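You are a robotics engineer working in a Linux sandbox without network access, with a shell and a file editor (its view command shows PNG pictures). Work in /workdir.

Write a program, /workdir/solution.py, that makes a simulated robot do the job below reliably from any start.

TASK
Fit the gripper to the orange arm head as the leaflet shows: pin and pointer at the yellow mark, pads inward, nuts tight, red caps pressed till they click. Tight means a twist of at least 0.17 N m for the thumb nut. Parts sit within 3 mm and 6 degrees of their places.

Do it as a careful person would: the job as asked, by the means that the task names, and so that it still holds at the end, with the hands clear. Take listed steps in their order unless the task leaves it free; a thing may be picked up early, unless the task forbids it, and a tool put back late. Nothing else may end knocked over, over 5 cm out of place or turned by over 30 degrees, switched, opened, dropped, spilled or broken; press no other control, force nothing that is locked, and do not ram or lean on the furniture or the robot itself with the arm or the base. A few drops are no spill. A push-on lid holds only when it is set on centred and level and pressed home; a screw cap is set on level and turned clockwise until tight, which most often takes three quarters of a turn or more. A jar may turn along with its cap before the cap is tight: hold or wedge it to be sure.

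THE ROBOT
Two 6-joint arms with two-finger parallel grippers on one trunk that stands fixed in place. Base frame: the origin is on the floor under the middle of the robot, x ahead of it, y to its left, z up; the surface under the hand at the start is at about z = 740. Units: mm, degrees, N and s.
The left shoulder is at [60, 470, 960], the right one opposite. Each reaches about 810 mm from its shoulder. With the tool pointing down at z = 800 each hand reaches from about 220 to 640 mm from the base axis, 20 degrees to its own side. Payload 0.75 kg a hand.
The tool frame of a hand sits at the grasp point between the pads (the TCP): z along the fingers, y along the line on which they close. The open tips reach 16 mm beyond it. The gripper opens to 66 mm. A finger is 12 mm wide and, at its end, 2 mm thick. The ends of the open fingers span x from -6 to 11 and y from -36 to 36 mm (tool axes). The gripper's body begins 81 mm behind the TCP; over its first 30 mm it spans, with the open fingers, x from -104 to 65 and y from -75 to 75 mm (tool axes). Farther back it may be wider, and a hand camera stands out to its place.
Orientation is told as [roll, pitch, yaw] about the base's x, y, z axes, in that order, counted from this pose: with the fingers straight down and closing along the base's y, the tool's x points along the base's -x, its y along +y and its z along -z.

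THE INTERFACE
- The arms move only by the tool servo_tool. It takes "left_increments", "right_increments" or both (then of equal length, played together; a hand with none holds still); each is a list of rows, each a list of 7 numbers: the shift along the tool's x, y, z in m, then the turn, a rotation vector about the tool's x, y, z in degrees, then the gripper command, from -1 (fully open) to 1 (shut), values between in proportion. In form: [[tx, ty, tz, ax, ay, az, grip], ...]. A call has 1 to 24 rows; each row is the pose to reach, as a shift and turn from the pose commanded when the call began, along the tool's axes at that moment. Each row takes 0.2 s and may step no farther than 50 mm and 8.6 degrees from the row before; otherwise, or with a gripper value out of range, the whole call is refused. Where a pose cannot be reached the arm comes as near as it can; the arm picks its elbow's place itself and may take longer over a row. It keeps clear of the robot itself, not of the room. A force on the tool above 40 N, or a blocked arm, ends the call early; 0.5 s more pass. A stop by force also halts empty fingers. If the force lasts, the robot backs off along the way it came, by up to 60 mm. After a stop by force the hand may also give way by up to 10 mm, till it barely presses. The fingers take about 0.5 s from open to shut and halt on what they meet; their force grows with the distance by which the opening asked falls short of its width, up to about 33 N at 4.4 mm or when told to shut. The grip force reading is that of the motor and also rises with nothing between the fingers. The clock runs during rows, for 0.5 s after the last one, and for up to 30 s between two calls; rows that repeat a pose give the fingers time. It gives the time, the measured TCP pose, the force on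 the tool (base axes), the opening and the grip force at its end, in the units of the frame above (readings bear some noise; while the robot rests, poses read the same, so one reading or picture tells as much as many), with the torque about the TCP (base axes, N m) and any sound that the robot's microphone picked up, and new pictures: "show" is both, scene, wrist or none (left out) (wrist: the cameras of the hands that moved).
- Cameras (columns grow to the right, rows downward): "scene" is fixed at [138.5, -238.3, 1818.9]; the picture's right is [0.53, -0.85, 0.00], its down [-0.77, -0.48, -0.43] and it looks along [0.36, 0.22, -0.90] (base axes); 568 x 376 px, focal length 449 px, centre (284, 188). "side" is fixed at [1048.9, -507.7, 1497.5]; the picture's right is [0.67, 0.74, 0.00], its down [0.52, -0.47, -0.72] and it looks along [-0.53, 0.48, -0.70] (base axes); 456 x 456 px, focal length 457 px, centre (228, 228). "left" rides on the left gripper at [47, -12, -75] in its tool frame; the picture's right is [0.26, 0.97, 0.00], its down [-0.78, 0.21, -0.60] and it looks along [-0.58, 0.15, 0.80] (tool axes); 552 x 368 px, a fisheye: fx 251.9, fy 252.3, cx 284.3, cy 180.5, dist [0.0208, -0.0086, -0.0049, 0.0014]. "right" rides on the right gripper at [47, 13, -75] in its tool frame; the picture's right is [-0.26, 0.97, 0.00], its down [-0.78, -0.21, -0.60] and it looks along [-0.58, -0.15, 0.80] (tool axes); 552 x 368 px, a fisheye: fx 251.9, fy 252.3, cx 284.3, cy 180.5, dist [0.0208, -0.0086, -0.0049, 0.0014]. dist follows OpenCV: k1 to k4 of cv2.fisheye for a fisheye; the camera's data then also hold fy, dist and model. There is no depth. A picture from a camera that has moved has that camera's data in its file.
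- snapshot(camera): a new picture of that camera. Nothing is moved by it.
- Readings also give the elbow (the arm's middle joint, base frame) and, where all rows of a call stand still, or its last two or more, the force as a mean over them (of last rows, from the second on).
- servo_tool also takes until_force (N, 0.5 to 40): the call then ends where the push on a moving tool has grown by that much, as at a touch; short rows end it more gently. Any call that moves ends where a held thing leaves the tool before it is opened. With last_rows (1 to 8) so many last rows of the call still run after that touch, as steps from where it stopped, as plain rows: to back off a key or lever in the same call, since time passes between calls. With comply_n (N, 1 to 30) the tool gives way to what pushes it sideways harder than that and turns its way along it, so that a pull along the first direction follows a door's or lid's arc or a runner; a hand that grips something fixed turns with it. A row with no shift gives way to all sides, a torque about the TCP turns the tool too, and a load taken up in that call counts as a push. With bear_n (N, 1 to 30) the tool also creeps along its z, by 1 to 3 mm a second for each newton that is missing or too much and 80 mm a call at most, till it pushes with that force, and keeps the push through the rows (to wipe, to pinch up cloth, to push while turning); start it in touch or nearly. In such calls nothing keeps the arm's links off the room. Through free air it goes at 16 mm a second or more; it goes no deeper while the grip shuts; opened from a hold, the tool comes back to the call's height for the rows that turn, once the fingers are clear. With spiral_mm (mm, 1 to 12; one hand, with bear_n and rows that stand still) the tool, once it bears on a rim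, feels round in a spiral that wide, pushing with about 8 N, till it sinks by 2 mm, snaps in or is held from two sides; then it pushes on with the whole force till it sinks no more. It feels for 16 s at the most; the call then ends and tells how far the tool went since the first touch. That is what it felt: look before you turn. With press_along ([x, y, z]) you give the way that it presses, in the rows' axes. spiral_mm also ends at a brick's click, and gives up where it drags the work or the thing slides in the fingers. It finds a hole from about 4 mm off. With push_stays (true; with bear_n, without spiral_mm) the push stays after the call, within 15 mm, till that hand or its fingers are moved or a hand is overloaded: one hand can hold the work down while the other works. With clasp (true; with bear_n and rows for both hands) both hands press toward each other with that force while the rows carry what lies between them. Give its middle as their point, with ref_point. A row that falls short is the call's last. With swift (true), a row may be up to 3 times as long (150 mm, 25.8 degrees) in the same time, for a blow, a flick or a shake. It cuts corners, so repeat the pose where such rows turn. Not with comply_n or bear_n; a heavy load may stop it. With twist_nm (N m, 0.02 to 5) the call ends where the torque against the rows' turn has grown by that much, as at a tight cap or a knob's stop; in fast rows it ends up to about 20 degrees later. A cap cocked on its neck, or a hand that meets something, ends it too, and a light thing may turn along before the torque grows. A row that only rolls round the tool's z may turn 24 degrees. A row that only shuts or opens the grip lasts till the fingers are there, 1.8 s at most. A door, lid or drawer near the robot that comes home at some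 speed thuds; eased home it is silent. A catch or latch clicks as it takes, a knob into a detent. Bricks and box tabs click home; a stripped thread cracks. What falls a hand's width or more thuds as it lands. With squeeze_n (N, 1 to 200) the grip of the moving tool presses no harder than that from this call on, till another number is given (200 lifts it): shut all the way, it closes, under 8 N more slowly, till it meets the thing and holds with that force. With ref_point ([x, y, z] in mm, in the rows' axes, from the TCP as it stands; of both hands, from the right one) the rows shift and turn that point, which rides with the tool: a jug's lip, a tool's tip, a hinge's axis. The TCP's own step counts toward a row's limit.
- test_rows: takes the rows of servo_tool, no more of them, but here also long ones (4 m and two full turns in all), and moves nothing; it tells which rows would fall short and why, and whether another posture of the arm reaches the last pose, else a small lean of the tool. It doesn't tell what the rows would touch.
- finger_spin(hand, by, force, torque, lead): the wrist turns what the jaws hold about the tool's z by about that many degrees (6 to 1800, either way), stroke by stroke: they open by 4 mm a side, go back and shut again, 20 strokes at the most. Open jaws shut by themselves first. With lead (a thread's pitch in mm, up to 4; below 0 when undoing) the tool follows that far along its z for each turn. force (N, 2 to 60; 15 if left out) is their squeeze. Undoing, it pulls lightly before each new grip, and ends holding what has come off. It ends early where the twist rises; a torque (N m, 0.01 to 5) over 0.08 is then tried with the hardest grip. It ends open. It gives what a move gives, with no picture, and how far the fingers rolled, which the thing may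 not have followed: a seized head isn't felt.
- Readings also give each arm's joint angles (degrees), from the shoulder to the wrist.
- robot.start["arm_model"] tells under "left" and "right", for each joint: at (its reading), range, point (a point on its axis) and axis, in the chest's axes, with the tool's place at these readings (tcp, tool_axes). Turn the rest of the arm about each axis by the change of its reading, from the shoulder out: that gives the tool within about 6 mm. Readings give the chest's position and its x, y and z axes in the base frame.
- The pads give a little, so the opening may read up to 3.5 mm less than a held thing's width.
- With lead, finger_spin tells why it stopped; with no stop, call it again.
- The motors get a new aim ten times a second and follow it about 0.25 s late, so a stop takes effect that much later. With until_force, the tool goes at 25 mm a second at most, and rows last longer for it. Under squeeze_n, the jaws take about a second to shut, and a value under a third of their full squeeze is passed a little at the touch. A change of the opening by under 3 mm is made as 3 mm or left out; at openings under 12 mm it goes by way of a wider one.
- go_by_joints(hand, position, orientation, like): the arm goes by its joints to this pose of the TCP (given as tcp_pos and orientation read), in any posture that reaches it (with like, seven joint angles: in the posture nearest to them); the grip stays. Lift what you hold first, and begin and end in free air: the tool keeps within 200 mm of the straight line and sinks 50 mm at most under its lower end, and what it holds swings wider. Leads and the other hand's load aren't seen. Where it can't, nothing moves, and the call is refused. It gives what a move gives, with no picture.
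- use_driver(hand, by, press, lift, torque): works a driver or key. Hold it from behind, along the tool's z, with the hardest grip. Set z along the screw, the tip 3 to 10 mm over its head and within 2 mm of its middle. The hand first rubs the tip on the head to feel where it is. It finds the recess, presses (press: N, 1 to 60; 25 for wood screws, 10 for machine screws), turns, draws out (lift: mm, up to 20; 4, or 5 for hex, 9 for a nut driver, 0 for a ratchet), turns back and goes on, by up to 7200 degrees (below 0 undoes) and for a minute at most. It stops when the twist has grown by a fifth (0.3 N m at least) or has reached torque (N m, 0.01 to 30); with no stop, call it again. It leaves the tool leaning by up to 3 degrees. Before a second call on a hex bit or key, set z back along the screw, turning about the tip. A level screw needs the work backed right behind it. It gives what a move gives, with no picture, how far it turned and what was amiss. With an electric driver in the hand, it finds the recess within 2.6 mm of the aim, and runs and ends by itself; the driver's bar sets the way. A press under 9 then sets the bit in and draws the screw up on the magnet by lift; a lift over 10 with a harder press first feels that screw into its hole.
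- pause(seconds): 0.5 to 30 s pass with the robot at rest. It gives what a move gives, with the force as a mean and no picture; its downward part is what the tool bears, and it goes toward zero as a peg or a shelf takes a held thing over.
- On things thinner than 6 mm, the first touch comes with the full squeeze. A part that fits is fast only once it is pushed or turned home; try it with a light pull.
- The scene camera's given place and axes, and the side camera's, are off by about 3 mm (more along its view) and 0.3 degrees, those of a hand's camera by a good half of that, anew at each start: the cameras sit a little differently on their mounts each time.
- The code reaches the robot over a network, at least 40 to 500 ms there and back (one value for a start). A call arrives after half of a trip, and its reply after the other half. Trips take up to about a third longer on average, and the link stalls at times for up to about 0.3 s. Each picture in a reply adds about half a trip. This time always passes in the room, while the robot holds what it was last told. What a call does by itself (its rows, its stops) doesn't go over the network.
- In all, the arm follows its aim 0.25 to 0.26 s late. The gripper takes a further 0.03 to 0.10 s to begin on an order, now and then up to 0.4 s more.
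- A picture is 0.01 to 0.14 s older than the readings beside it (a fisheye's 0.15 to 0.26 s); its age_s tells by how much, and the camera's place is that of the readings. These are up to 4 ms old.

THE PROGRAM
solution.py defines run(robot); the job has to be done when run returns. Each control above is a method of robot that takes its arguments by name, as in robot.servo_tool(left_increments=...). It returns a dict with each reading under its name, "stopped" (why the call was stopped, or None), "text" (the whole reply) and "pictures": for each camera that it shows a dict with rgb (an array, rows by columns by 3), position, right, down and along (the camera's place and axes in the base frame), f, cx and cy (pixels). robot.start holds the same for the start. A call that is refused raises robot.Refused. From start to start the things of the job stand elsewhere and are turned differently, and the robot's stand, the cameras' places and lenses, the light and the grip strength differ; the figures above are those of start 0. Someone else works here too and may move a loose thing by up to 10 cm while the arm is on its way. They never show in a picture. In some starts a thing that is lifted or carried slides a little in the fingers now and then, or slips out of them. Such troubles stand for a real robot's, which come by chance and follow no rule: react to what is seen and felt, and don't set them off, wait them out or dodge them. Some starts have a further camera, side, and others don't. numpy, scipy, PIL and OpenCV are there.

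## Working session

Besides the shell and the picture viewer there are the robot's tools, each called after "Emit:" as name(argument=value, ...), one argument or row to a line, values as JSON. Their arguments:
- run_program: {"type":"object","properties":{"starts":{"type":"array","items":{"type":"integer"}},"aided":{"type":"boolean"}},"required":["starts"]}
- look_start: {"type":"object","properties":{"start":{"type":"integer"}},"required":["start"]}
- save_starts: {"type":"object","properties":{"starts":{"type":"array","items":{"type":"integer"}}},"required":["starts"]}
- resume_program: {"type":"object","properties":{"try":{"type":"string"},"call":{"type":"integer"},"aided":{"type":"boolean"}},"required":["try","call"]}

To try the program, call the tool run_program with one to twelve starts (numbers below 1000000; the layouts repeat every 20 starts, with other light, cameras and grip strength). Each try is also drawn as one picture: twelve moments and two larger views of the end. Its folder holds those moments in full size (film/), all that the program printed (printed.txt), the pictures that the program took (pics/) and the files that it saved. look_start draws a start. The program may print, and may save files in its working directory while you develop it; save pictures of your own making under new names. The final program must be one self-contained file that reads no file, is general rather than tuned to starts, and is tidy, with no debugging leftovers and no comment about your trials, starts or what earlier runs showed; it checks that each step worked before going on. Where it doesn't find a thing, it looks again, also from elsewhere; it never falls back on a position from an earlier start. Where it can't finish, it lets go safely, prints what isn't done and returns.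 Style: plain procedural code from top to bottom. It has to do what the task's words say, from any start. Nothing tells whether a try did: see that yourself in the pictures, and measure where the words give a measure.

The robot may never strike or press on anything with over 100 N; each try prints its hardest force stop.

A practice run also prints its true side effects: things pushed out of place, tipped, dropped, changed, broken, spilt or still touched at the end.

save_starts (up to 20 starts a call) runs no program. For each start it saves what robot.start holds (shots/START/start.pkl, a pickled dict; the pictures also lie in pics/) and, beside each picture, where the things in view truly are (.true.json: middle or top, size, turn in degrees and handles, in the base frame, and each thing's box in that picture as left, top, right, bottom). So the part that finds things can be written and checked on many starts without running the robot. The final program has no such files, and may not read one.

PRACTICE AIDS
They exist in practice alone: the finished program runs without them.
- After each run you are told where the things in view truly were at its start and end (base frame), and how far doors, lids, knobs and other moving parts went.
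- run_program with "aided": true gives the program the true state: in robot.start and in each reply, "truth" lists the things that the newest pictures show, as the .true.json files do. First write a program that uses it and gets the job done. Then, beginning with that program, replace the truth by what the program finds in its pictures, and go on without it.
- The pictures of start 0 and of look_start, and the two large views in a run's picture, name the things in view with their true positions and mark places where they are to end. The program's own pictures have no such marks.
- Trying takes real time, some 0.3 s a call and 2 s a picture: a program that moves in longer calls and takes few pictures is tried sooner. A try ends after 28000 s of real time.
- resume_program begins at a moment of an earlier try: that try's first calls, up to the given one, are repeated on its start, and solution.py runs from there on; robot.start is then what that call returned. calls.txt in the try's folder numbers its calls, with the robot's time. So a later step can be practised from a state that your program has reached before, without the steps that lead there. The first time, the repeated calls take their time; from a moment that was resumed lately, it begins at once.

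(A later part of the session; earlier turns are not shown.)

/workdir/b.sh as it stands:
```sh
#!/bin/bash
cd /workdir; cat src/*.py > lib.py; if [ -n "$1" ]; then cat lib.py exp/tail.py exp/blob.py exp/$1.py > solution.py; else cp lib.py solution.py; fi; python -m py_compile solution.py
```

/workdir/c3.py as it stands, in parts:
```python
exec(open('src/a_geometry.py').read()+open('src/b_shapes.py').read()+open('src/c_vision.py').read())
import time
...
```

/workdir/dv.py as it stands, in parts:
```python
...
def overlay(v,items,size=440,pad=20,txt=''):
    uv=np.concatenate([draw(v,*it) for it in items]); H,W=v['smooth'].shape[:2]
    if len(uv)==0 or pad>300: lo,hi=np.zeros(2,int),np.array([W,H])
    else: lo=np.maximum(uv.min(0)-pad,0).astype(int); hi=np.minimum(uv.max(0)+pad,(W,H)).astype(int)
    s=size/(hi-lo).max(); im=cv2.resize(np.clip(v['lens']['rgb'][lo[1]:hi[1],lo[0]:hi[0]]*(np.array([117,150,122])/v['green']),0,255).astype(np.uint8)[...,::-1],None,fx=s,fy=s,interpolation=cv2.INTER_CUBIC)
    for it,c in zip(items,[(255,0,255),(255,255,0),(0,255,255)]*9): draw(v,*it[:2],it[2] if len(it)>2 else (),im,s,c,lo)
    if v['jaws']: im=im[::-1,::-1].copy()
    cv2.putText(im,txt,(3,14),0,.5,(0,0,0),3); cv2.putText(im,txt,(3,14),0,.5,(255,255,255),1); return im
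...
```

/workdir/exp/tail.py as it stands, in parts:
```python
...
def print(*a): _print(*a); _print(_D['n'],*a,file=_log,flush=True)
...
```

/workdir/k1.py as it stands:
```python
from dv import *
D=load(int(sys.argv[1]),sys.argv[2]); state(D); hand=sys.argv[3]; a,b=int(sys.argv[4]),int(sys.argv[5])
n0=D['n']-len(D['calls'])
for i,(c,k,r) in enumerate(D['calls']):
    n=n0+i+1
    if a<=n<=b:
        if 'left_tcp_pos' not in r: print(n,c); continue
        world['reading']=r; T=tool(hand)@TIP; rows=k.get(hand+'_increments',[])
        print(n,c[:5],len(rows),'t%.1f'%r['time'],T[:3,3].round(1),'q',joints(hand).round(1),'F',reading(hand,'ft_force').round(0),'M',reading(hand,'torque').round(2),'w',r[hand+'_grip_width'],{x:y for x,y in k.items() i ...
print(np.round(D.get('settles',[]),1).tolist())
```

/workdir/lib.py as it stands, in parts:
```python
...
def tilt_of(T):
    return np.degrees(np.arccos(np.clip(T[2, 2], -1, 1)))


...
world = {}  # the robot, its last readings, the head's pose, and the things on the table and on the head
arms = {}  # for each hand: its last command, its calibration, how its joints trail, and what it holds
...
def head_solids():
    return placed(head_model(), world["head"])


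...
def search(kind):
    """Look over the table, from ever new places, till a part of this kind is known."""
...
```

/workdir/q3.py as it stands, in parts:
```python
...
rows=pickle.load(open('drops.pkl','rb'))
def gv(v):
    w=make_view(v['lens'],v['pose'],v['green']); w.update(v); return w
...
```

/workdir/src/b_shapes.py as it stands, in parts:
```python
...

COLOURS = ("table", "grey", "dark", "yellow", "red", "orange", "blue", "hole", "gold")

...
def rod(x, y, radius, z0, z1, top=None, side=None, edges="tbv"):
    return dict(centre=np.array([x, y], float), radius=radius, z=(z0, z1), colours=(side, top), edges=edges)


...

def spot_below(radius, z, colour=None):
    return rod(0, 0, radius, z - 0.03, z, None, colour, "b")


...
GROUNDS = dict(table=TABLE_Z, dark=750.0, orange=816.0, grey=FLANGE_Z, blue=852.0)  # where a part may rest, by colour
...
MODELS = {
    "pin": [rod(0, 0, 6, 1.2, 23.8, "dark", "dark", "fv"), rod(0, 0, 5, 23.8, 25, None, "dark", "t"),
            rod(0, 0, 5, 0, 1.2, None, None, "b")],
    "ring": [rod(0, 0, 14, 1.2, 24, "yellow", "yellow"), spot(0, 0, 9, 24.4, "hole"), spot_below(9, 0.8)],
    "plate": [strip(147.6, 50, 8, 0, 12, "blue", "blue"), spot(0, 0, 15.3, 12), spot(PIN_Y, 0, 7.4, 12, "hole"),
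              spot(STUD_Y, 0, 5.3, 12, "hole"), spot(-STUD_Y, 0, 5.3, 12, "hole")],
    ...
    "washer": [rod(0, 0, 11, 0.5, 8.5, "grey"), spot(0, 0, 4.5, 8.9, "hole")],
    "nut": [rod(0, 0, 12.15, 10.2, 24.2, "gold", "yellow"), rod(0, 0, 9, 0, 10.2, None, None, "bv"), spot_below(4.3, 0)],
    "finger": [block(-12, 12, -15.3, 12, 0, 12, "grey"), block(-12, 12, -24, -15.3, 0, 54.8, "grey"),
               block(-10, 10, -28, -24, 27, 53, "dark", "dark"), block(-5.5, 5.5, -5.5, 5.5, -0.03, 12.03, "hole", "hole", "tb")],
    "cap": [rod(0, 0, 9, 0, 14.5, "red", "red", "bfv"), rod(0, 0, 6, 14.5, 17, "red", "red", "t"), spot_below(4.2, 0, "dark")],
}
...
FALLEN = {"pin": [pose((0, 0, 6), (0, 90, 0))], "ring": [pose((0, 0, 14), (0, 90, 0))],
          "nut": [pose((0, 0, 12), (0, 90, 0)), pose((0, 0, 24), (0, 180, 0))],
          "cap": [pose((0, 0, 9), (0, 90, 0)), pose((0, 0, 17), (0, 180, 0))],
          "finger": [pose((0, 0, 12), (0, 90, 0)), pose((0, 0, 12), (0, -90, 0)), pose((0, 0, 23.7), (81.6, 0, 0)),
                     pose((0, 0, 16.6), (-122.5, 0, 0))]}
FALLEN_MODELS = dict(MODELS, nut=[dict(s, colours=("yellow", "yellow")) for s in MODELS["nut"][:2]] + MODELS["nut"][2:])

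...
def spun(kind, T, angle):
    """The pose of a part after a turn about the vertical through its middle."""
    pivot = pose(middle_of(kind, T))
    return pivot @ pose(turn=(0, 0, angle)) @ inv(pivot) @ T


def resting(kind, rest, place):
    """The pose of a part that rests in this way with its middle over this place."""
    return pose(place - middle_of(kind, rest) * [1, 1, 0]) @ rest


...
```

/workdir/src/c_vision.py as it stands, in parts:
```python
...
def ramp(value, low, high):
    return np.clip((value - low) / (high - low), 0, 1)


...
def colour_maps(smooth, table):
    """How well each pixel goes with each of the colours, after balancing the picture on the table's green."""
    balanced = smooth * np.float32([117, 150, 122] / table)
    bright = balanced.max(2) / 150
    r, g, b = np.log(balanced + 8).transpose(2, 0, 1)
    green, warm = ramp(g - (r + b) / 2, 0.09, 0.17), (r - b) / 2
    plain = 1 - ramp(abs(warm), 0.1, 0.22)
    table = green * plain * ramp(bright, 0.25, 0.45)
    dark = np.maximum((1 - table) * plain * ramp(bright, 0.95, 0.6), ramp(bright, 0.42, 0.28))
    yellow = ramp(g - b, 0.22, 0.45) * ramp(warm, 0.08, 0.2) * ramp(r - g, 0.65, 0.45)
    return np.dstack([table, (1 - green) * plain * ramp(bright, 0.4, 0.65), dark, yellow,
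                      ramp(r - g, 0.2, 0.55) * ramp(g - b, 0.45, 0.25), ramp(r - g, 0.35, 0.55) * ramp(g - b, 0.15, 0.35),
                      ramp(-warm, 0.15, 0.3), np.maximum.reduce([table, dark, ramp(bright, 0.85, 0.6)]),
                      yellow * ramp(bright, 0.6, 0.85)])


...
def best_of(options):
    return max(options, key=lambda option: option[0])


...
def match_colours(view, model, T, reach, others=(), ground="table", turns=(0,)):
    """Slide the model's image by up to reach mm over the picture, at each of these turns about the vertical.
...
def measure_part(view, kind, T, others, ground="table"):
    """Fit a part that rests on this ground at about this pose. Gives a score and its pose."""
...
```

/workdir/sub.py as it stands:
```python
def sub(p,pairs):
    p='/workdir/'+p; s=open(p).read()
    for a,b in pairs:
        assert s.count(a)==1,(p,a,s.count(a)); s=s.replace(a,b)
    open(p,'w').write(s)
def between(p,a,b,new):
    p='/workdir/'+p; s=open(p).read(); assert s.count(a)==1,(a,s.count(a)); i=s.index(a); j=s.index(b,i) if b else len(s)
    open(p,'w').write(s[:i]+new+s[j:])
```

View /workdir/view/a.png

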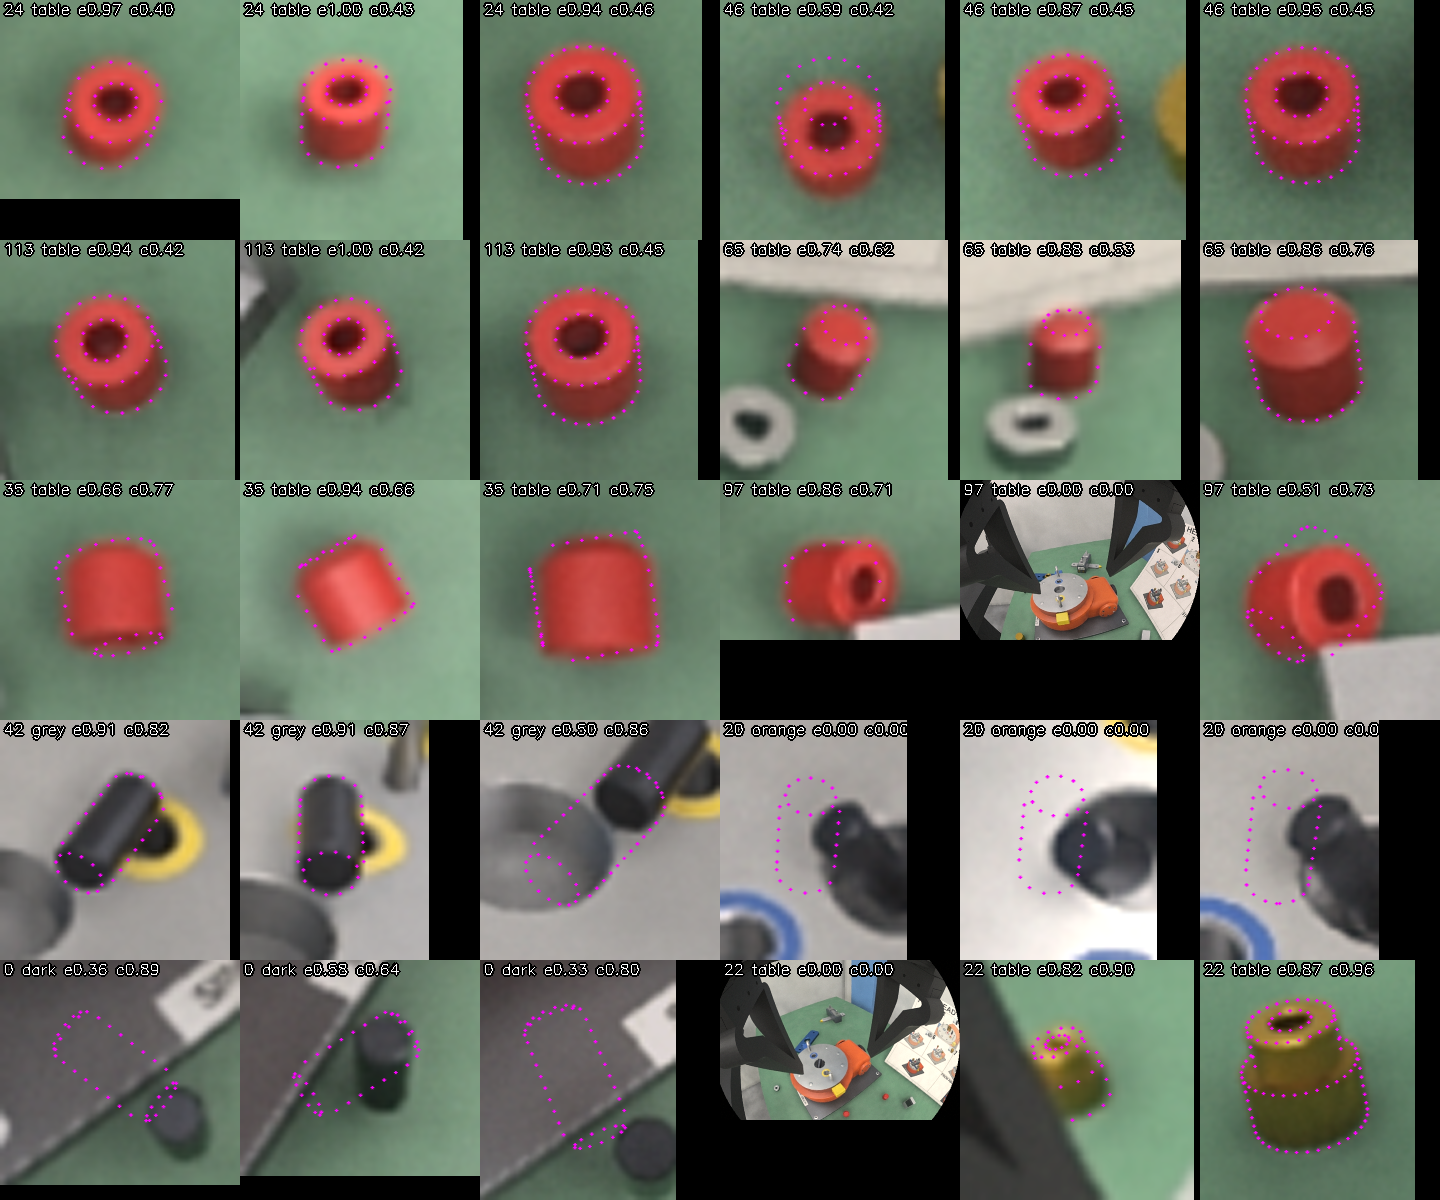

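```bash
cd /workdir && cat q1.py | head -30; python - <<'E'
from sub import *
sub('src/b_shapes.py',[('"hole", "gold")','"hole", "lit", "shade")'),('10.2, 24.2, "gold"','10.2, 24.2, "lit"'),
('''[rod(0, 0, 9, 0, 14.5, "red", "red", "bfv"), rod(0, 0, 6, 14.5, 17, "red", "red", "t"), spot_below(4.2, 0, "dark")],''',
'''[rod(0, 0, 9, 0, 14.5, "red", "red"), rod(0, 0, 6, 14.5, 17, "red", "red", "t"), spot_below(4.2, 0, "shade"),
            rod(0, 0, 4, 17, 17.03, "lit", None, "")],'''),
('''FALLEN_MODELS = dict(MODELS, nut=[dict(s, colours=("yellow", "yellow")) for s in MODELS["nut"][:2]] + MODELS["nut"][2:])''',
'''FALLEN_MODELS = dict(MODELS, nut=[dict(s, colours=("yellow", "yellow")) for s in MODELS["nut"][:2]] + MODELS["nut"][2:],
                     cap=MODELS["cap"][:3])''')])
sub('src/c_vision.py',[('''    return np.dstack([table, (1 - green) * plain * ramp(bright, 0.4, 0.65), dark, yellow,
                      ramp(r - g, 0.2, 0.55) * ramp(g - b, 0.45, 0.25), ramp(r - g, 0.35, 0.55) * ramp(g - b, 0.15, 0.35),
                      ramp(-warm, 0.15, 0.3), np.maximum.reduce([table, dark, ramp(bright, 0.85, 0.6)]),
                      yellow * ramp(bright, 0.6, 0.85)])''','''    red, shade = ramp(r - g, 0.2, 0.55) * ramp(g - b, 0.45, 0.25), ramp(bright, 0.85, 0.6)
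    return np.dstack([table, (1 - green) * plain * ramp(bright, 0.4, 0.65), dark, yellow, red,
                      ramp(r - g, 0.35, 0.55) * ramp(g - b, 0.15, 0.35), ramp(-warm, 0.15, 0.3),
                      np.maximum.reduce([table, dark, shade]), np.maximum(yellow, red) * (1 - shade), shade])''')])
E
./b.sh; export OMP_NUM_THREADS=1; time python q3.py cap
```

```text
from dv import *
ims=[]
for a in sys.argv[1:]:
    run,s,i=map(int,a.split(':')); D=load(run,s); state(D); v=vstate(D,i); hand=v['cam']; L=arms[hand]['load']; M=MODELS[L['kind']]
    T0=v['tool']@L['pose']; tip=v['tool']@TIP
    f1,T1,_=fit_edges(v,M,T0,(1,1,1,.2,.2,.3),(4,3,2,1.5,1,1),pivot=tip)
    slides = [(0, 0, 0), (0, 4, 0), (0, 8, 0), (0, -4, 0), (-4, 0, 0), (4, 0, 0), (4, 4, 0), (0, 0, 10), (0, 0, -10)]
    f2,T2=max([fit_edges(v, M, tip @ pose((x, 0, z), (0, turn, 0)) @ inv(tip) @ T0, (3, 1, 3, 1, 6, 1), (5, 3, 2, 1.5, 1), pivot=tip)[:2] for x, z, turn in slides],key=lambda f:f[0])
    ims.append(overlay(v,[(M,T1),(M,T2)],460,25,'%s lean %d %.2f %.2f'%(a,L['lean'],f1,f2)))
ims=[cv2.copyMakeBorder(im,0,460-im.shape[0],0,460-im.shape[1],0) for im in ims]; ims+=[ims[0]*0]*(-len(ims)%3)
cv2.imwrite('view/a.png',np.vstack([np.hstack(ims[i:i+3]) for i in range(0,len(ims),3)]))
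 65 106 cap    t  0 z748 | 399 v1.0 tab 0.62 t  0 +0 | 437 v1.0 tab 0.61 t 90!+0 | 186 v1.0 tab 0.76 t  0 +0 | 0.77 t  0  y-170 ( -93) [ 1. -2.  1.] 8s
 77 107 cap    t  0 z848 | 255 v1.0 gre 0.78 t  0 +2 | 246 v1.0 gre 0.75 t  0 +0 | 185 v1.0 gre 0.77 t  0 +1 | 0.85 t  0  y-147 ( -11) [1. 1. 0.] 10s
 87 108 cap    t  0 z848 | 257 v1.0       -       +1 | 280 v1.0 gre 0.75 t  0 +1 | 186 v1.0       -       +0 | 0.87 t  0  y-119 ( -19) [-4.  3.  0.] 9s
 35 103 cap    t 90 z749 | 238 v1.0 tab 0.65 t 90 +0 | 257 v1.0 tab 0.66 t 90 +0 | 184 v1.0 tab 0.67 t 90 +0 | 0.72 t 89  y  14 ( 102) [-1. -4. -0.] 6s
 49 104 cap    t 90 z749 | 256 v1.0 tab 0.68 t 89 +0 | 257 v1.0 tab 0.63 t  0!+1 | 188 v1.0 tab 0.70 t 90 +0 | 0.70 t 89  y-114 (  74) [-4. -8. -0.] 5s
 56 105 cap    t 90 z749 | 305 v0.0       -       +0 | 363 v1.0 tab 0.60 t 90 +0 | 186 v1.0 tab 0.68 t 89 +0 | 0.49 t 89  y   1 ( 104) [ 6. 16. -0.] 7s
 94 109 cap    t 90 z749 | 257 v1.0 tab 0.73 t 90 +0 | 266 v1.0 tab 0.71 t 90 +0 | 185 v1.0 tab 0.78 t 90 +0 | 0.81 t 90  y-170 ( -83) [ 6.  3. -0.] 5s
 97 109 cap    t134 z750 | 307 v0.8 tab 0.62 t 90!+1 | 299 v0.0       -       +2 | 184 v1.0       -       +1 | 0.44 t 89! y 107 (-139) [ 5.  5. -1.] 11s
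 24 102 cap    t180 z748 | 319 v1.0 tab 0.69 t179 +0 | 315 v1.0 tab 0.72 t  0!+0 | 188 v1.0 tab 0.79 t179 +0 | 0.79 t  0! y-149 ( 102) [2. 0. 0.] 9s
 46 104 cap    t180 z748 | 243 v1.0 tab 0.74 t179 +0 | 238 v1.0 tab 0.73 t  0!+0 | 186 v1.0 tab 0.81 t179 +0 | 0.81 t179  y -17 ( -86) [-1. -8.  0.] 6s
113 114 cap    t180 z748 | 254 v1.0 tab 0.73 t179 +0 | 274 v1.0 tab 0.73 t179 +1 | 188 v1.0 tab 0.79 t179 +0 | 0.82 t179  y  76 ( -16) [-2. -1.  0.] 8s
real	0m45.158s
user	1m20.471s
sys	0m4.256s
```

```bash
cd /workdir && cat > q5.py <<'E'
from q3 import *
ims=[]
for n in map(int,sys.argv[1:]):
    d=rows[n]; t=d['truth']; k=d['kind']; c=np.array(t['centre'])
    w,a=pickle.loads(d['views'][0]['state']); world.update(w); arms.update(a); head=head_solids()
    g=min(GROUNDS,key=lambda g:abs(GROUNDS[g]-(c[2]-{'pin':6 if t['tilt']>45 else 12.5,'cap':9}.get(k,12))))
    v=[gv(v) for v in d['views'] if v['cam']!='scene'][-1]
    for rest in [np.eye(4)]+FALLEN.get(k,[]):
        s,T=best_of(measure_part(v,k,spun(k,resting(k,rest,(c[0],c[1],GROUNDS[g])),a),head,g) for a in range(0,360,30))
        M=MODELS[k] if T[2,2]>.9 else FALLEN_MODELS[k]
        col=match_colours(v,M,T,1,[s for s in head if s['z'][1]>GROUNDS[g]+3],g)[0]
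        ims.append(overlay(v,[(M,T)],240,12,'%d t%d e%.2f c%.2f'%(n,tilt_of(T),s*s/max(col,1e-3),col)))
    for name in ('red','lit','shade'):
        v2=dict(v,lens=dict(v['lens'],rgb=np.dstack([v['maps'][...,COLOURS.index(name)]*255]*3)),green=np.array([117,150,122.]))
        ims.append(overlay(v2,[(M,T)],240,12,name))
ims=[cv2.copyMakeBorder(im,0,240-im.shape[0],0,240-im.shape[1],0) for im in ims]; ims+=[ims[0]*0]*(-len(ims)%6)
cv2.imwrite('view/a.png',np.vstack([np.hstack(ims[i:i+6]) for i in range(0,len(ims),6)]))
E
export OMP_NUM_THREADS=1; python q5.py 24 65 35 49 77
```

```text
(no output)
```

View /workdir/view/a.png

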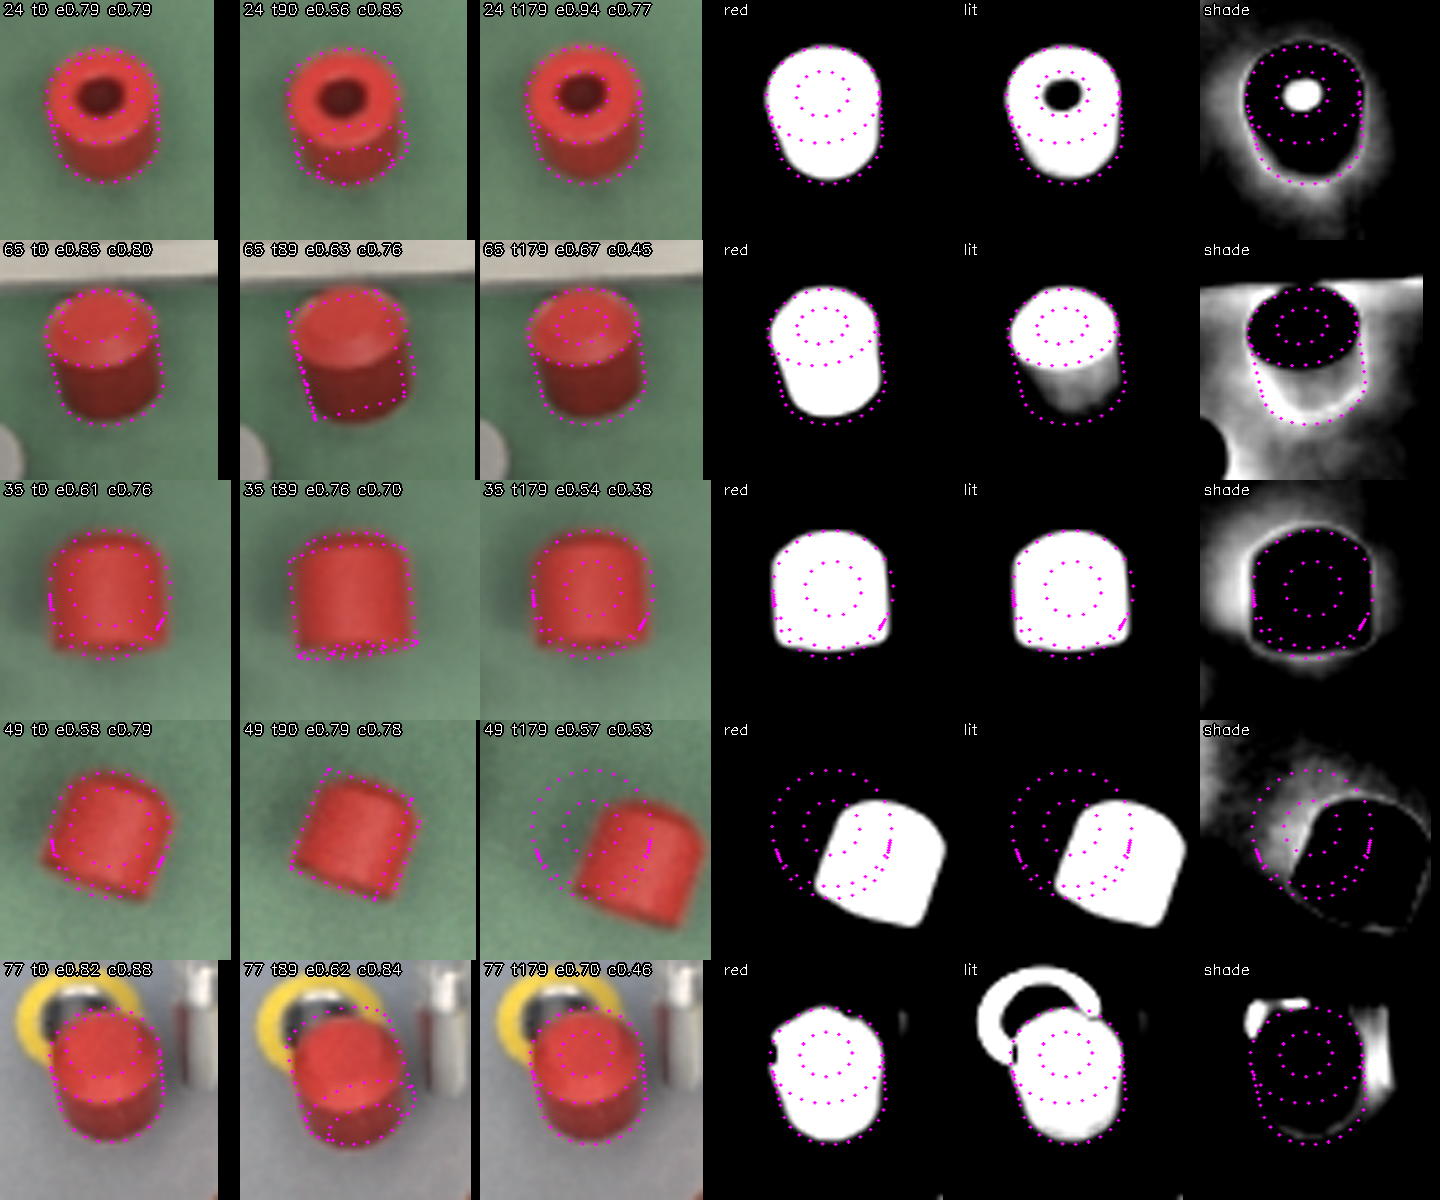

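```bash
cd /workdir && python - <<'E'
from sub import *
sub('src/b_shapes.py',[('''spot_below(4.2, 0, "shade"),
            rod(0, 0, 4, 17, 17.03, "lit", None, "")],''','''spot_below(4.2, 0),
            rod(0, 0, 2.8, -0.06, 0, None, "shade", ""), rod(0, 0, 2.6, 17, 17.03, "lit", None, "")],'''),
('''def spot_below(radius, z, colour=None):
    return rod(0, 0, radius, z - 0.03, z, None, colour, "b")''','''def spot_below(radius, z):
    return rod(0, 0, radius, z - 0.03, z, None, None, "b")'''),
('''FALLEN_MODELS = dict(MODELS, nut=[dict(s, colours=("yellow", "yellow")) for s in MODELS["nut"][:2]] + MODELS["nut"][2:],
                     cap=MODELS["cap"][:3])''','''FALLEN_MODELS = dict(MODELS, nut=[dict(s, colours=("yellow", "yellow")) for s in MODELS["nut"][:2]] + MODELS["nut"][2:])''')])
E
./b.sh; export OMP_NUM_THREADS=1; time python q3.py cap
```

```text
 65 106 cap    t  0 z748 | 399 v1.0 tab 0.61 t  0 +0 | 437 v1.0 tab 0.60 t  0 +0 | 186 v1.0 tab 0.74 t  0 +0 | 0.77 t  0  y-160 ( -93) [ 1. -2.  0.] 9s
 77 107 cap    t  0 z848 | 255 v1.0 gre 0.78 t  0 +1 | 246 v1.0 gre 0.75 t  0 +0 | 185 v1.0 gre 0.78 t  0 +1 | 0.85 t  0  y-148 ( -11) [1. 1. 0.] 10s
 87 108 cap    t  0 z848 | 257 v1.0       -       +1 | 280 v1.0 gre 0.75 t  0 +1 | 186 v1.0       -       +0 | 0.87 t  0  y-121 ( -19) [-4.  3.  0.] 9s
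 35 103 cap    t 90 z749 | 238 v1.0 tab 0.64 t 90 +0 | 257 v1.0 tab 0.66 t 90 +0 | 184 v1.0 tab 0.67 t 90 +0 | 0.72 t 89  y  16 ( 102) [-1. -4. -0.] 5s
 49 104 cap    t 90 z749 | 256 v1.0 tab 0.68 t 89 +0 | 257 v1.0 tab 0.62 t 90 +1 | 188 v1.0 tab 0.71 t 90 +0 | 0.71 t 89  y -15 (  74) [-3. -7. -0.] 4s
 56 105 cap    t 90 z749 | 305 v0.0       -       +0 | 363 v1.0 tab 0.60 t 90 +0 | 186 v1.0 tab 0.69 t 89 +0 | 0.50 t 89  y   1 ( 104) [ 6. 16. -0.] 7s
 94 109 cap    t 90 z749 | 257 v1.0 tab 0.74 t 90 +0 | 266 v1.0 tab 0.72 t 90 +0 | 185 v1.0 tab 0.77 t 90 +0 | 0.82 t 90  y-170 ( -83) [ 6.  3. -0.] 4s
 97 109 cap    t134 z750 | 307 v0.7 tab 0.60 t 89!+1 | 299 v0.0       -       +2 | 184 v1.0       -       +1 | 0.44 t 89! y 104 (-139) [ 5.  5. -1.] 10s
 24 102 cap    t180 z748 | 319 v1.0 tab 0.72 t179 +0 | 315 v1.0 tab 0.72 t  0!+0 | 188 v1.0 tab 0.83 t179 +0 | 0.83 t179  y  45 ( 102) [0. 0. 0.] 8s
 46 104 cap    t180 z748 | 243 v1.0 tab 0.78 t179 +0 | 238 v1.0 tab 0.74 t179 +0 | 186 v1.0 tab 0.84 t179 +0 | 0.86 t179  y -17 ( -86) [-1. -8.  0.] 5s
113 114 cap    t180 z748 | 254 v1.0 tab 0.77 t179 +0 | 274 v1.0 tab 0.77 t179 +0 | 188 v1.0 tab 0.80 t179 +0 | 0.87 t179  y  77 ( -16) [-2. -1.  0.] 8s
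real	0m42.683s
user	1m15.663s
sys	0m4.254s
```

```bash
cd /workdir && python - <<'E'
import re,glob,numpy as np,collections
off=collections.defaultdict(list); sc=collections.defaultdict(list)
for f in sorted(glob.glob('runs/02[012]_*/log.txt')):
    kind=None; cur=None
    L=open(f).read().split('\n')
    for i,l in enumerate(L):
        m=re.search('==== (\w+)',l)
        if m: kind=m.group(1)
        if 'enter True' in l: cur=[]; 
        elif cur is not None and ' lower ' in l:
            m=re.search(r'-> (\S+) xy\[(.*)\]',l); cur.append((float(m.group(1)),np.hypot(*map(float,m.group(2).split()))))
        elif cur is not None and ('locate' in l or 'load v' in l):
            if cur and 'locate' in l:
                off[kind].append(max(c[1] for c in cur))
                if off[kind][-1]>3: print(f[5:16],kind,np.round(cur,1).tolist(),l[:110])
            cur=None
        if ' locate ' in l and not any(' locate ' in x for x in L[i+1:i+3]): sc[kind].append(float(l.split()[3]))
for k in off: print(k,len(off[k]),np.percentile(off[k],[50,90,97,100]).round(1))
for k in sc: print(k,len(sc[k]),np.sort(sc[k])[:12])
E
grep -n "find_parts" -A12 src_022/c_vision.py | head -30; for s in 80 86 88; do grep -n "\[st\]" runs/022_start$s/log.txt | grep -v "left the tool"; done; grep -h "Trying\|Not done" runs/022_*/log.txt | cut -d' ' -f2- | sort | uniq -c
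```

```text
022_start90 finger [[10.8, 2.6], [9.8, 4.0], [7.5, 2.7], [-0.7, 1.9], [2.1, 2.0]]  651 locate v90 0.76 [-0.1  0.3 -0. ] e [0.79 0.79 0.8  0.56] c [0.53 0.52 0.52 0.53] TRUE 454 21 927 y91 t0
022_start93 pin [[6.3, 4.9], [4.2, 6.5], [3.7, 5.8], [1.9, 5.2], [-0.4, 4.5], [1.7, 1.5]]  133 locate v26 0.55 [ 0.  -0.   7.8] e [0.6  0.58 0.61 0.52] c [0.   0.68 0.66 0.63] TRUE 531 -60 846 y94 t90
pin 11 [1.  2.2 5.2 6.5]
ring 10 [0.5 0.7 0.8 0.8]
plate 10 [0.9 1.7 2.1 2.3]
body 9 [1.1 1.9 2.  2.1]
washer 18 [0.6 0.9 1.4 1.9]
finger 18 [1.  2.  3.2 4. ]
cap 18 [0.9 1.5 1.7 1.7]
pin 22 [0.34 0.7  0.72 0.72 0.72 0.73 0.74 0.76 0.76 0.77 0.77 0.79]
ring 21 [0.47 0.82 0.86 0.87 0.87 0.88 0.89 0.9  0.9  0.9  0.91 0.91]
plate 19 [0.17 0.27 0.55 0.68 0.72 0.75 0.76 0.77 0.82 0.87 0.91 0.91]
body 15 [0.8  0.82 0.82 0.84 0.84 0.84 0.85 0.85 0.86 0.86 0.87 0.88]
washer 29 [0.33 0.56 0.68 0.71 0.72 0.73 0.74 0.76 0.76 0.76 0.77 0.77]
nut 79 [0.09 0.1  0.1  0.1  0.11 0.11 0.11 0.11 0.11 0.74 0.75 0.75]
finger 22 [0.76 0.78 0.79 0.8  0.81 0.81 0.83 0.83 0.83 0.84 0.85 0.86]
cap 49 [0.74 0.76 0.76 0.77 0.77 0.78 0.79 0.8  0.8  0.8  0.8  0.8 ]
271:def find_parts(view, kinds, others, walls):
272-    """The parts of these kinds that stand on the table in a hand camera's view, each with how sure that is."""
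273-    maps, seen = from_above(view, TABLE_Z + 6, others)
274-    eye, parts = view["pose"][:3, 3], []
275-    near = (MAP_X - eye[0]) ** 2 + (MAP_Y - eye[1]) ** 2 + (TABLE_Z - eye[2]) ** 2 < 560 ** 2
276-    waiting = patches(opened((maps[..., 0] < 0.5) & seen & near & (walls[0][1] > 6), 5))
277-    while waiting:
278-        patch = waiting.pop()
279-        best = explain_patch(view, patch, maps, kinds, others)
280-        if best:
281-            score, kind, T, covered = best
282-            sure = score * (0.5 + 0.5 * share_shown(view, kind, T, others)) * (1 - norm(T[:3, 3] - eye) / 2500)
283-            parts.append(dict(kind=kind, pose=T, sure=sure))
258: 639   [st] stopped in row 2 (left hand): the force on the tool passed its limit at 40 N (the readings are from after the 
261: 643   [st] stopped in row 2 (left hand): the force on the tool passed its limit at 40 N (the readings are from after the 
242: 602   [st] stopped in row 2 (left hand): the force on the tool passed its limit at 40 N (the readings are from after the 
258: 667   [st] stopped in row 5 (left hand): the force on the tool passed its limit at 40 N (the readings are from after the 
      1 Not done: body, washer, washer, nut, nut, finger, finger, cap, cap (no hand can take and fit the body)
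      2 Not done: pin, ring, plate, body, washer, washer, nut, nut, finger, finger, cap, cap (the pin was not found)
      4 Trying again: no hand can take and fit the body
      1 Trying again: the body is not where it was seen
      1 Trying again: the cap is not where it was seen
      2 Trying again: the finger is not where it was seen
      1 Trying again: the fingers did not get down to the cap
      1 Trying again: the fingers did not get down to the nut
      1 Trying again: the left arm was stopped: stopped in row 14 (left hand): the held thing left the tool; the commanded pose is now the measured one
      1 Trying again: the left arm was stopped: stopped in row 24 (left hand): the held thing left the tool; the commanded pose is now the measured one
      1 Trying again: the left arm was stopped: stopped in row 5 (left hand): the force on the tool passed its limit at 40 N (the readings are from after the stop); the commanded pose is now the measured one
      1 Trying again: the nut is not between the fingers
      3 Trying again: the nut is not tight
      1 Trying again: the pin does not show in its seat
      4 Trying again: the pin is not where it was seen
      2 Trying again: the pin was not found
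      1 Trying again: the right hand has no clear way
      1 Trying again: the ring is not where it was seen
      2 Trying again: the washer is not where it was seen<stdin>:7: SyntaxWarning: invalid escape sequence '\w'
```

```bash
cd /workdir && grep -n "==== cap" -A32 runs/022_start80/log.txt | tail -62 | cut -c1-170; python k1.py 22 80 left 626 650 | head -26
```

```text
249: 612 choose ==== cap <459.2 -391.0 739.9 y0.0 t0.0> right lean31 cost26.9 RELAY<442.1 -24.1 839.5 y0.0 t0.0> t1415
250- 616 part v90 0.80 [-1.7 -0.2 -0.2 -0.  -0.   0. ]
251- 622 load v91 f0.98 (tight 0.54 wide 0.98) [-1.1  0.1  4.1 -0.   0.2 -0. ] w16.8 t0.3 TRUE 460 -389 779 y-168 t0
252- 626 load v92 f0.94 (tight 0.94 wide 0.96) [ 0.2  0.1 -0.2 -0.   0.   0. ] w16.8 t0.4 TRUE 440 -22 869 y-17 t1
253- 629 lower 6.0 () -> 6.7 xy[ 1.2 -0.4]
254- 630 lower -1.0 (1.5,) -> -0.5 xy[ 1.  -0.1]
255- 633 measure_head f0.78 [-0.5 -0.   0.5 -0.   0.3 -0.5]
256- 633 locate v93 0.87 [-0.  -0.6 -0. ] e [0.87] c [0.96] TRUE 443 -23 848 y-18 t0
257: 633 choose ==== cap <442.6 -24.4 839.5 y-0.1 t0.0> left lean79 cost23.7  t1463
258- 639   [st] stopped in row 2 (left hand): the force on the tool passed its limit at 40 N (the readings are from after the 
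259- 640 measure_head f0.75 [ 0.4  1.1 -1.   0.2 -0.6 -0.4]
260- 640 locate v94 0.87 [1.  0.1 0.1] e [0.87] c [0.92] TRUE 443 -23 848 y-18 t0
261- 643   [st] stopped in row 2 (left hand): the force on the tool passed its limit at 40 N (the readings are from after the 
262-646 Trying again: the fingers did not get down to the cap
263: 646 choose ==== cap <442.6 -24.4 839.5 y11.9 t0.0> left lean79 cost25.2  t1496
264- 649 measure_head f0.69 [-0.3  1.  -0.7  0.2 -0.3 -0.5]
265- 649 locate v95 0.88 [-2.  -0.3  0.1] e [0.88] c [0.91] TRUE 443 -23 848 y-18 t0
266- 656 load v96 f0.85 (tight 0.64 wide 0.85) [-0.9  1.   2.9  0.  -1.3  0.1] w17.2 t1.6 TRUE 446 -21 867 y-17 t0
267- 663 load v97 f0.84 (tight 0.84 wide 0.87) [ 0.3  0.1 -0.1 -0.   0.   0. ] w17.2 t0.5 TRUE 533 21 931 y-133 t1
268- 663 measure_head f0.65 [-0.5 -0.7  0.5  0.2  0.  -0.3]
269- 664 lower 10.9 () -> 9.2 xy[-0.5 -0.7]
270- 665 lower 7.5 (2.5,) -> 3.8 xy[ 0.2 -0.7]
271- 665 enter True TRUE 532 20 924 y-133 t2
272- 666   [heard] snap
273- 666 lower 2.8 (6,) -> 1.1 xy[0.6 0.1]
274- 667 lower 1.1 (0,) -> 1.3 xy[ 0.7 -0.2]
275- 670 measure_head f0.72 [ 0.1 -0.2  0.1 -0.   0.2  0.2]
276- 670 locate v98 0.97 [-0.1  0.   1.3] e [0.97 0.96 0.47] c [0.85 0.85 0.6 ] TRUE 533 19 921 y-133 t0
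277- 676 note_parts v99 ca0.78(567,-277)
278: 676 choose ==== cap <567.7 -277.3 740.0 y0.0 t0.0> right lean31 cost2.5  t1563
279- 680 part v100 0.72 [-1.6  0.9 -0.1  0.  -0.   0. ]
280- 687 load v101 f1.00 (tight 0.67 wide 1.00) [-1.1  0.2  4.2 -0.3 -0.1  0.2] w16.8 t0.4 TRUE 568 -275 777 y132 t1
281- 691 load v102 f0.93 (tight 0.93 wide 0.95) [ 0.2 -0.  -0.4 -0.   0.   0. ] w16.8 t0.2 TRUE 446 19 937 y-168 t1
282- 691 measure_head f0.73 [ 0.1 -0.8  0.1  0.4  0.2  0.2]
283- 692 lower 12.5 () -> 10.0 xy[ 0.1 -0.8]
284- 693 lower 7.5 (2.5,) -> 3.7 xy[ 0.6 -0.6]
285- 693 enter True TRUE 446 19 924 y-168 t1
286- 694 lower 2.7 (6,) -> 0.9 xy[ 0.4 -0.7]
287- 695   [heard] snap
288- 695 lower -0.1 (12,) -> -0.1 xy[ 0.9 -0.3]
289- 696 lower -0.1 (0,) -> 0.2 xy[ 0.8 -0.5]
290- 699 measure_head f0.77 [ 0.5 -0.4  0.   0.4  0.3  0.2]
291- 699 locate v103 0.88 [ 0.1 -0.1  0.9] e [0.88 0.87 0.47] c [0.95 0.95 0.72] TRUE 447 20 921 y-167 t0
292-701 calls 701 views 104 cpu 203 time 1612.3 settle [0.81 1.05]
626 snapshot
627 servo 0 t1453.6 [ 102.8  225.6 1027.4] q [ 81.1 -19.6 113.4  -1.3  86.6   1.3] F [0. 0. 0.] M [-0.01 -0.01 -0.03] w 19.8 {}  
628 servo 0 t1454.8 [ 102.8  225.6 1027.4] q [ 81.1 -19.6 113.4  -1.3  86.6   1.3] F [-0.  1. -1.] M [ 0.    0.01 -0.01] w 19.8 {}  
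629 servo 0 t1456.4 [ 102.8  225.5 1027.4] q [ 81.2 -19.6 113.4  -1.3  86.6   1.3] F [0. 0. 1.] M [0.01 0.01 0.02] w 19.8 {}  
630 servo 0 t1458.8 [ 102.8  225.5 1027.4] q [ 81.2 -19.6 113.4  -1.3  86.6   1.3] F [0. 0. 0.] M [ 0.02  0.02 -0.01] w 19.8 {}  
631 servo 0 t1460.2 [ 102.8  225.5 1027.4] q [ 81.2 -19.6 113.4  -1.3  86.6   1.3] F [-1.  0. -1.] M [-0.01  0.07  0.  ] w 19.8 {}  
632 servo 0 t1462.6 [ 102.7  225.5 1027.4] q [ 81.2 -19.6 113.4  -1.3  86.6   1.3] F [-0.  0. -0.] M [-0.01  0.   -0.03] w 19.8 {}  
633 snapshot
634 servo 1 t1471.2 [ 104.3  225.6 1027.2] q [ 81.3 -19.5 113.4  -1.8  86.6   1.5] F [1. 0. 0.] M [ 0.04  0.05 -0.01] w 34.0 {}  
635 servo 0 t1475.3 [ 104.1  225.5 1027.1] q [ 81.4 -19.5 113.4  -1.9  86.6   1.6] F [-0. -0.  0.] M [ 0.05  0.03 -0.05] w 34.0 {}  
636 go_by 0 t1476.3 [ 104.1  225.5 1027.1] q [ 81.4 -19.5 113.4  -1.9  86.6   1.6] F [1. 1. 0.] M [ 0.03  0.03 -0.06] w 34.0   
637 servo 24 t1482.0 [447.9 -22.7 896.6] q [ 71.4  61.1  51.7 -83.7  80.8 112.4] F [-11.  14.  14.] M [ 0.48  0.29 -0.02] w 35.6 {}  
638 servo 2 t1483.2 [448.2 -23.1 896.6] q [ 71.4  61.5  51.4 -84.2  81.  112.4] F [-10.  13.  26.] M [0.76 0.35 0.11] w 36.3 {}  
639 servo 2 t1484.8 [447.6 -22.8 896.8] q [ 71.5  61.5  51.5 -84.3  81.2 112.2] F [-2.  4.  1.] M [0.01 0.02 0.04] w 34.0 {} stopped in row 2 (left hand): the force  
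640 snapshot
641 servo 2 t1486.6 [448.3 -23.9 897.3] q [ 71.4  61.5  51.5 -84.8  80.9 113.5] F [-5. -1. 11.] M [0.49 0.12 0.28] w 35.6 {}  
642 servo 2 t1488.1 [448.6 -24.4 897.1] q [ 71.4  61.3  52.  -85.1  80.6 113.7] F [-12.  13.  22.] M [0.68 0.17 0.34] w 36.0 {}  
643 servo 2 t1489.7 [448.1 -24.8 896. ] q [ 71.5  61.5  51.8 -85.   80.6 113.3] F [-1.  4.  1.] M [-0.08  0.02 -0.04] w 34.0 {} stopped in row 2 (left hand): the force  
644 servo 1 t1491.2 [448.1 -25.  896.1] q [ 71.5  61.5  51.9 -85.   80.6 113.3] F [-1.  2. -0.] M [ 0.02 -0.04 -0.01] w 33.7 {}  
645 servo 13 t1494.6 [450.5 -27.6 868.8] q [ 71.2  64.3  51.  -84.9  78.9 116.4] F [-2.  3.  1.] M [ 0.07 -0.02  0.02] w 33.7 {}  
646 servo 2 t1495.8 [449.7 -25.8 894.6] q [ 71.3  60.8  52.7 -84.3  79.2 114.4] F [  4. -10.  -3.] M [-0.03 -0.05 -0.08] w 33.7 {}  
647 servo 1 t1503.2 [449.1 -25.4 895.3] q [ 71.3  60.6  53.  -84.3  79.3 114.4] F [ 2. -8. -3.] M [-0.07 -0.01 -0.06] w 33.7 {}  
648 servo 3 t1504.6 [446.2 -24.4 879.5] q [ 71.5  61.9  52.4 -82.8  79.3 113.2] F [-3.  9.  3.] M [-0.03 -0.02 -0.08] w 33.7 {}  
649 snapshot
650 servo 2 t1506.3 [444.8 -24.1 870.8] q [ 71.6  62.9  52.3 -83.   79.4 113.6] F [-0.  0.  3.] M [ 0.05  0.01 -0.07] w 33.7 {}  
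[[0.0, 1.3], [1.0, 0.4], [2.0, 0.4], [1.0, 0.2], [0.0, 0.7], [0.0, 0.8], [1.0, 0.3], [1.0, 0.8], [2.0, 1.2], [0.0, 1.3], [1.0, 1.4], [3.0, 0.8], [1.0, 0.5], [1.0, 0.9], [0.0, 1.0], [1.0, 1.1], [3.0, 1.1], [2.0, 0.7], [2.0, 1.2], [0.0, 1.6], [1.0, 1.0], [0.0, 0.9], [3.0, 1.8], [2.0, 1.9], [2.0, 0.4], [0.0, 0.9], [2.0, 0.8], [0.0, 0.3], [1.0, 0.7], [1.0, 0.6], [1.0, 0.3], [2.0, 1.2], [1.0, 1.0], [0.0, 1.1], [2.0, 0.9], [0.0, 0.5], [2.0, 2.3], [1.0, 0.4], [1.0, 0.9], [0.0, 0.9], [2.0, 0.5], [0.0, 0.5], [1.0, 0.3], [1.0, 0.5], [0.0, 0.3], [1.0, 0.6], [0.0, 0.9], [0.0, 1.3], [0.0, 1.3], [0.0, 0.9], [0.0, 1.0], [0.0, 0.8], [0.0, 0.1], [0.0, 0.4], [0.0, 1.1], [0.0, 0.8], [0.0, 0.6], [2.0, 0.7], [0.0, 0.5], [0.0, 0.8], [0.0, 0.7], [0.0, 1.2], [0.0, 0.8], [0.0, 0.7], [0.0, 1.4], [1.0, 0.8], [0.0, 1.0], [2.0, 0.7], [1.0, 1.4], [2.0, 0.2], [0.0, 0.7], [2.0, 1.3], [0.0, 1.2], [0.0, 0.6], [0.0, 0.5], [0.0, 0.9], [0.0, 0.7], [0.0, 0.7], [0.0, 1.4], [1.0, 1.4], [0.0, 1.5], [0.0, 0.9], [0.0, 0.9], [0.0, 1.0], [2.0, 1.7], [0.0, 0.7], [0.0, 1.3], [1.0, 1.3], [2.0, 5.5], [2.0, 1.0], [1.0, 0.9], [1.0, 0.8], [0.0, 0.6], [1.0, 0.9], [0.0, 1.4], [1.0, 0.8], [2.0, 1.0], [0.0, 1.0], [2.0, 0.5], [1.0, 1.1], [1.0, 0.7], [2.0, 0.6], [1.0, 0.6], [0.0, 1.2], [1.0, 0.6], [1.0, 0.9], [0.0, 1.0], [2.0, 1.2], [2.0, 6.8], [3.0, 8.3], [0.0, 1.7], [2.0, 0.8], [0.0, 1.1], [2.0, 1.5], [0.0, 1.3], [1.0, 1.1], [2.0, 0.8], [0.0, 0.4], [1.0, 1.2], [0.0, 0.8]]
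```

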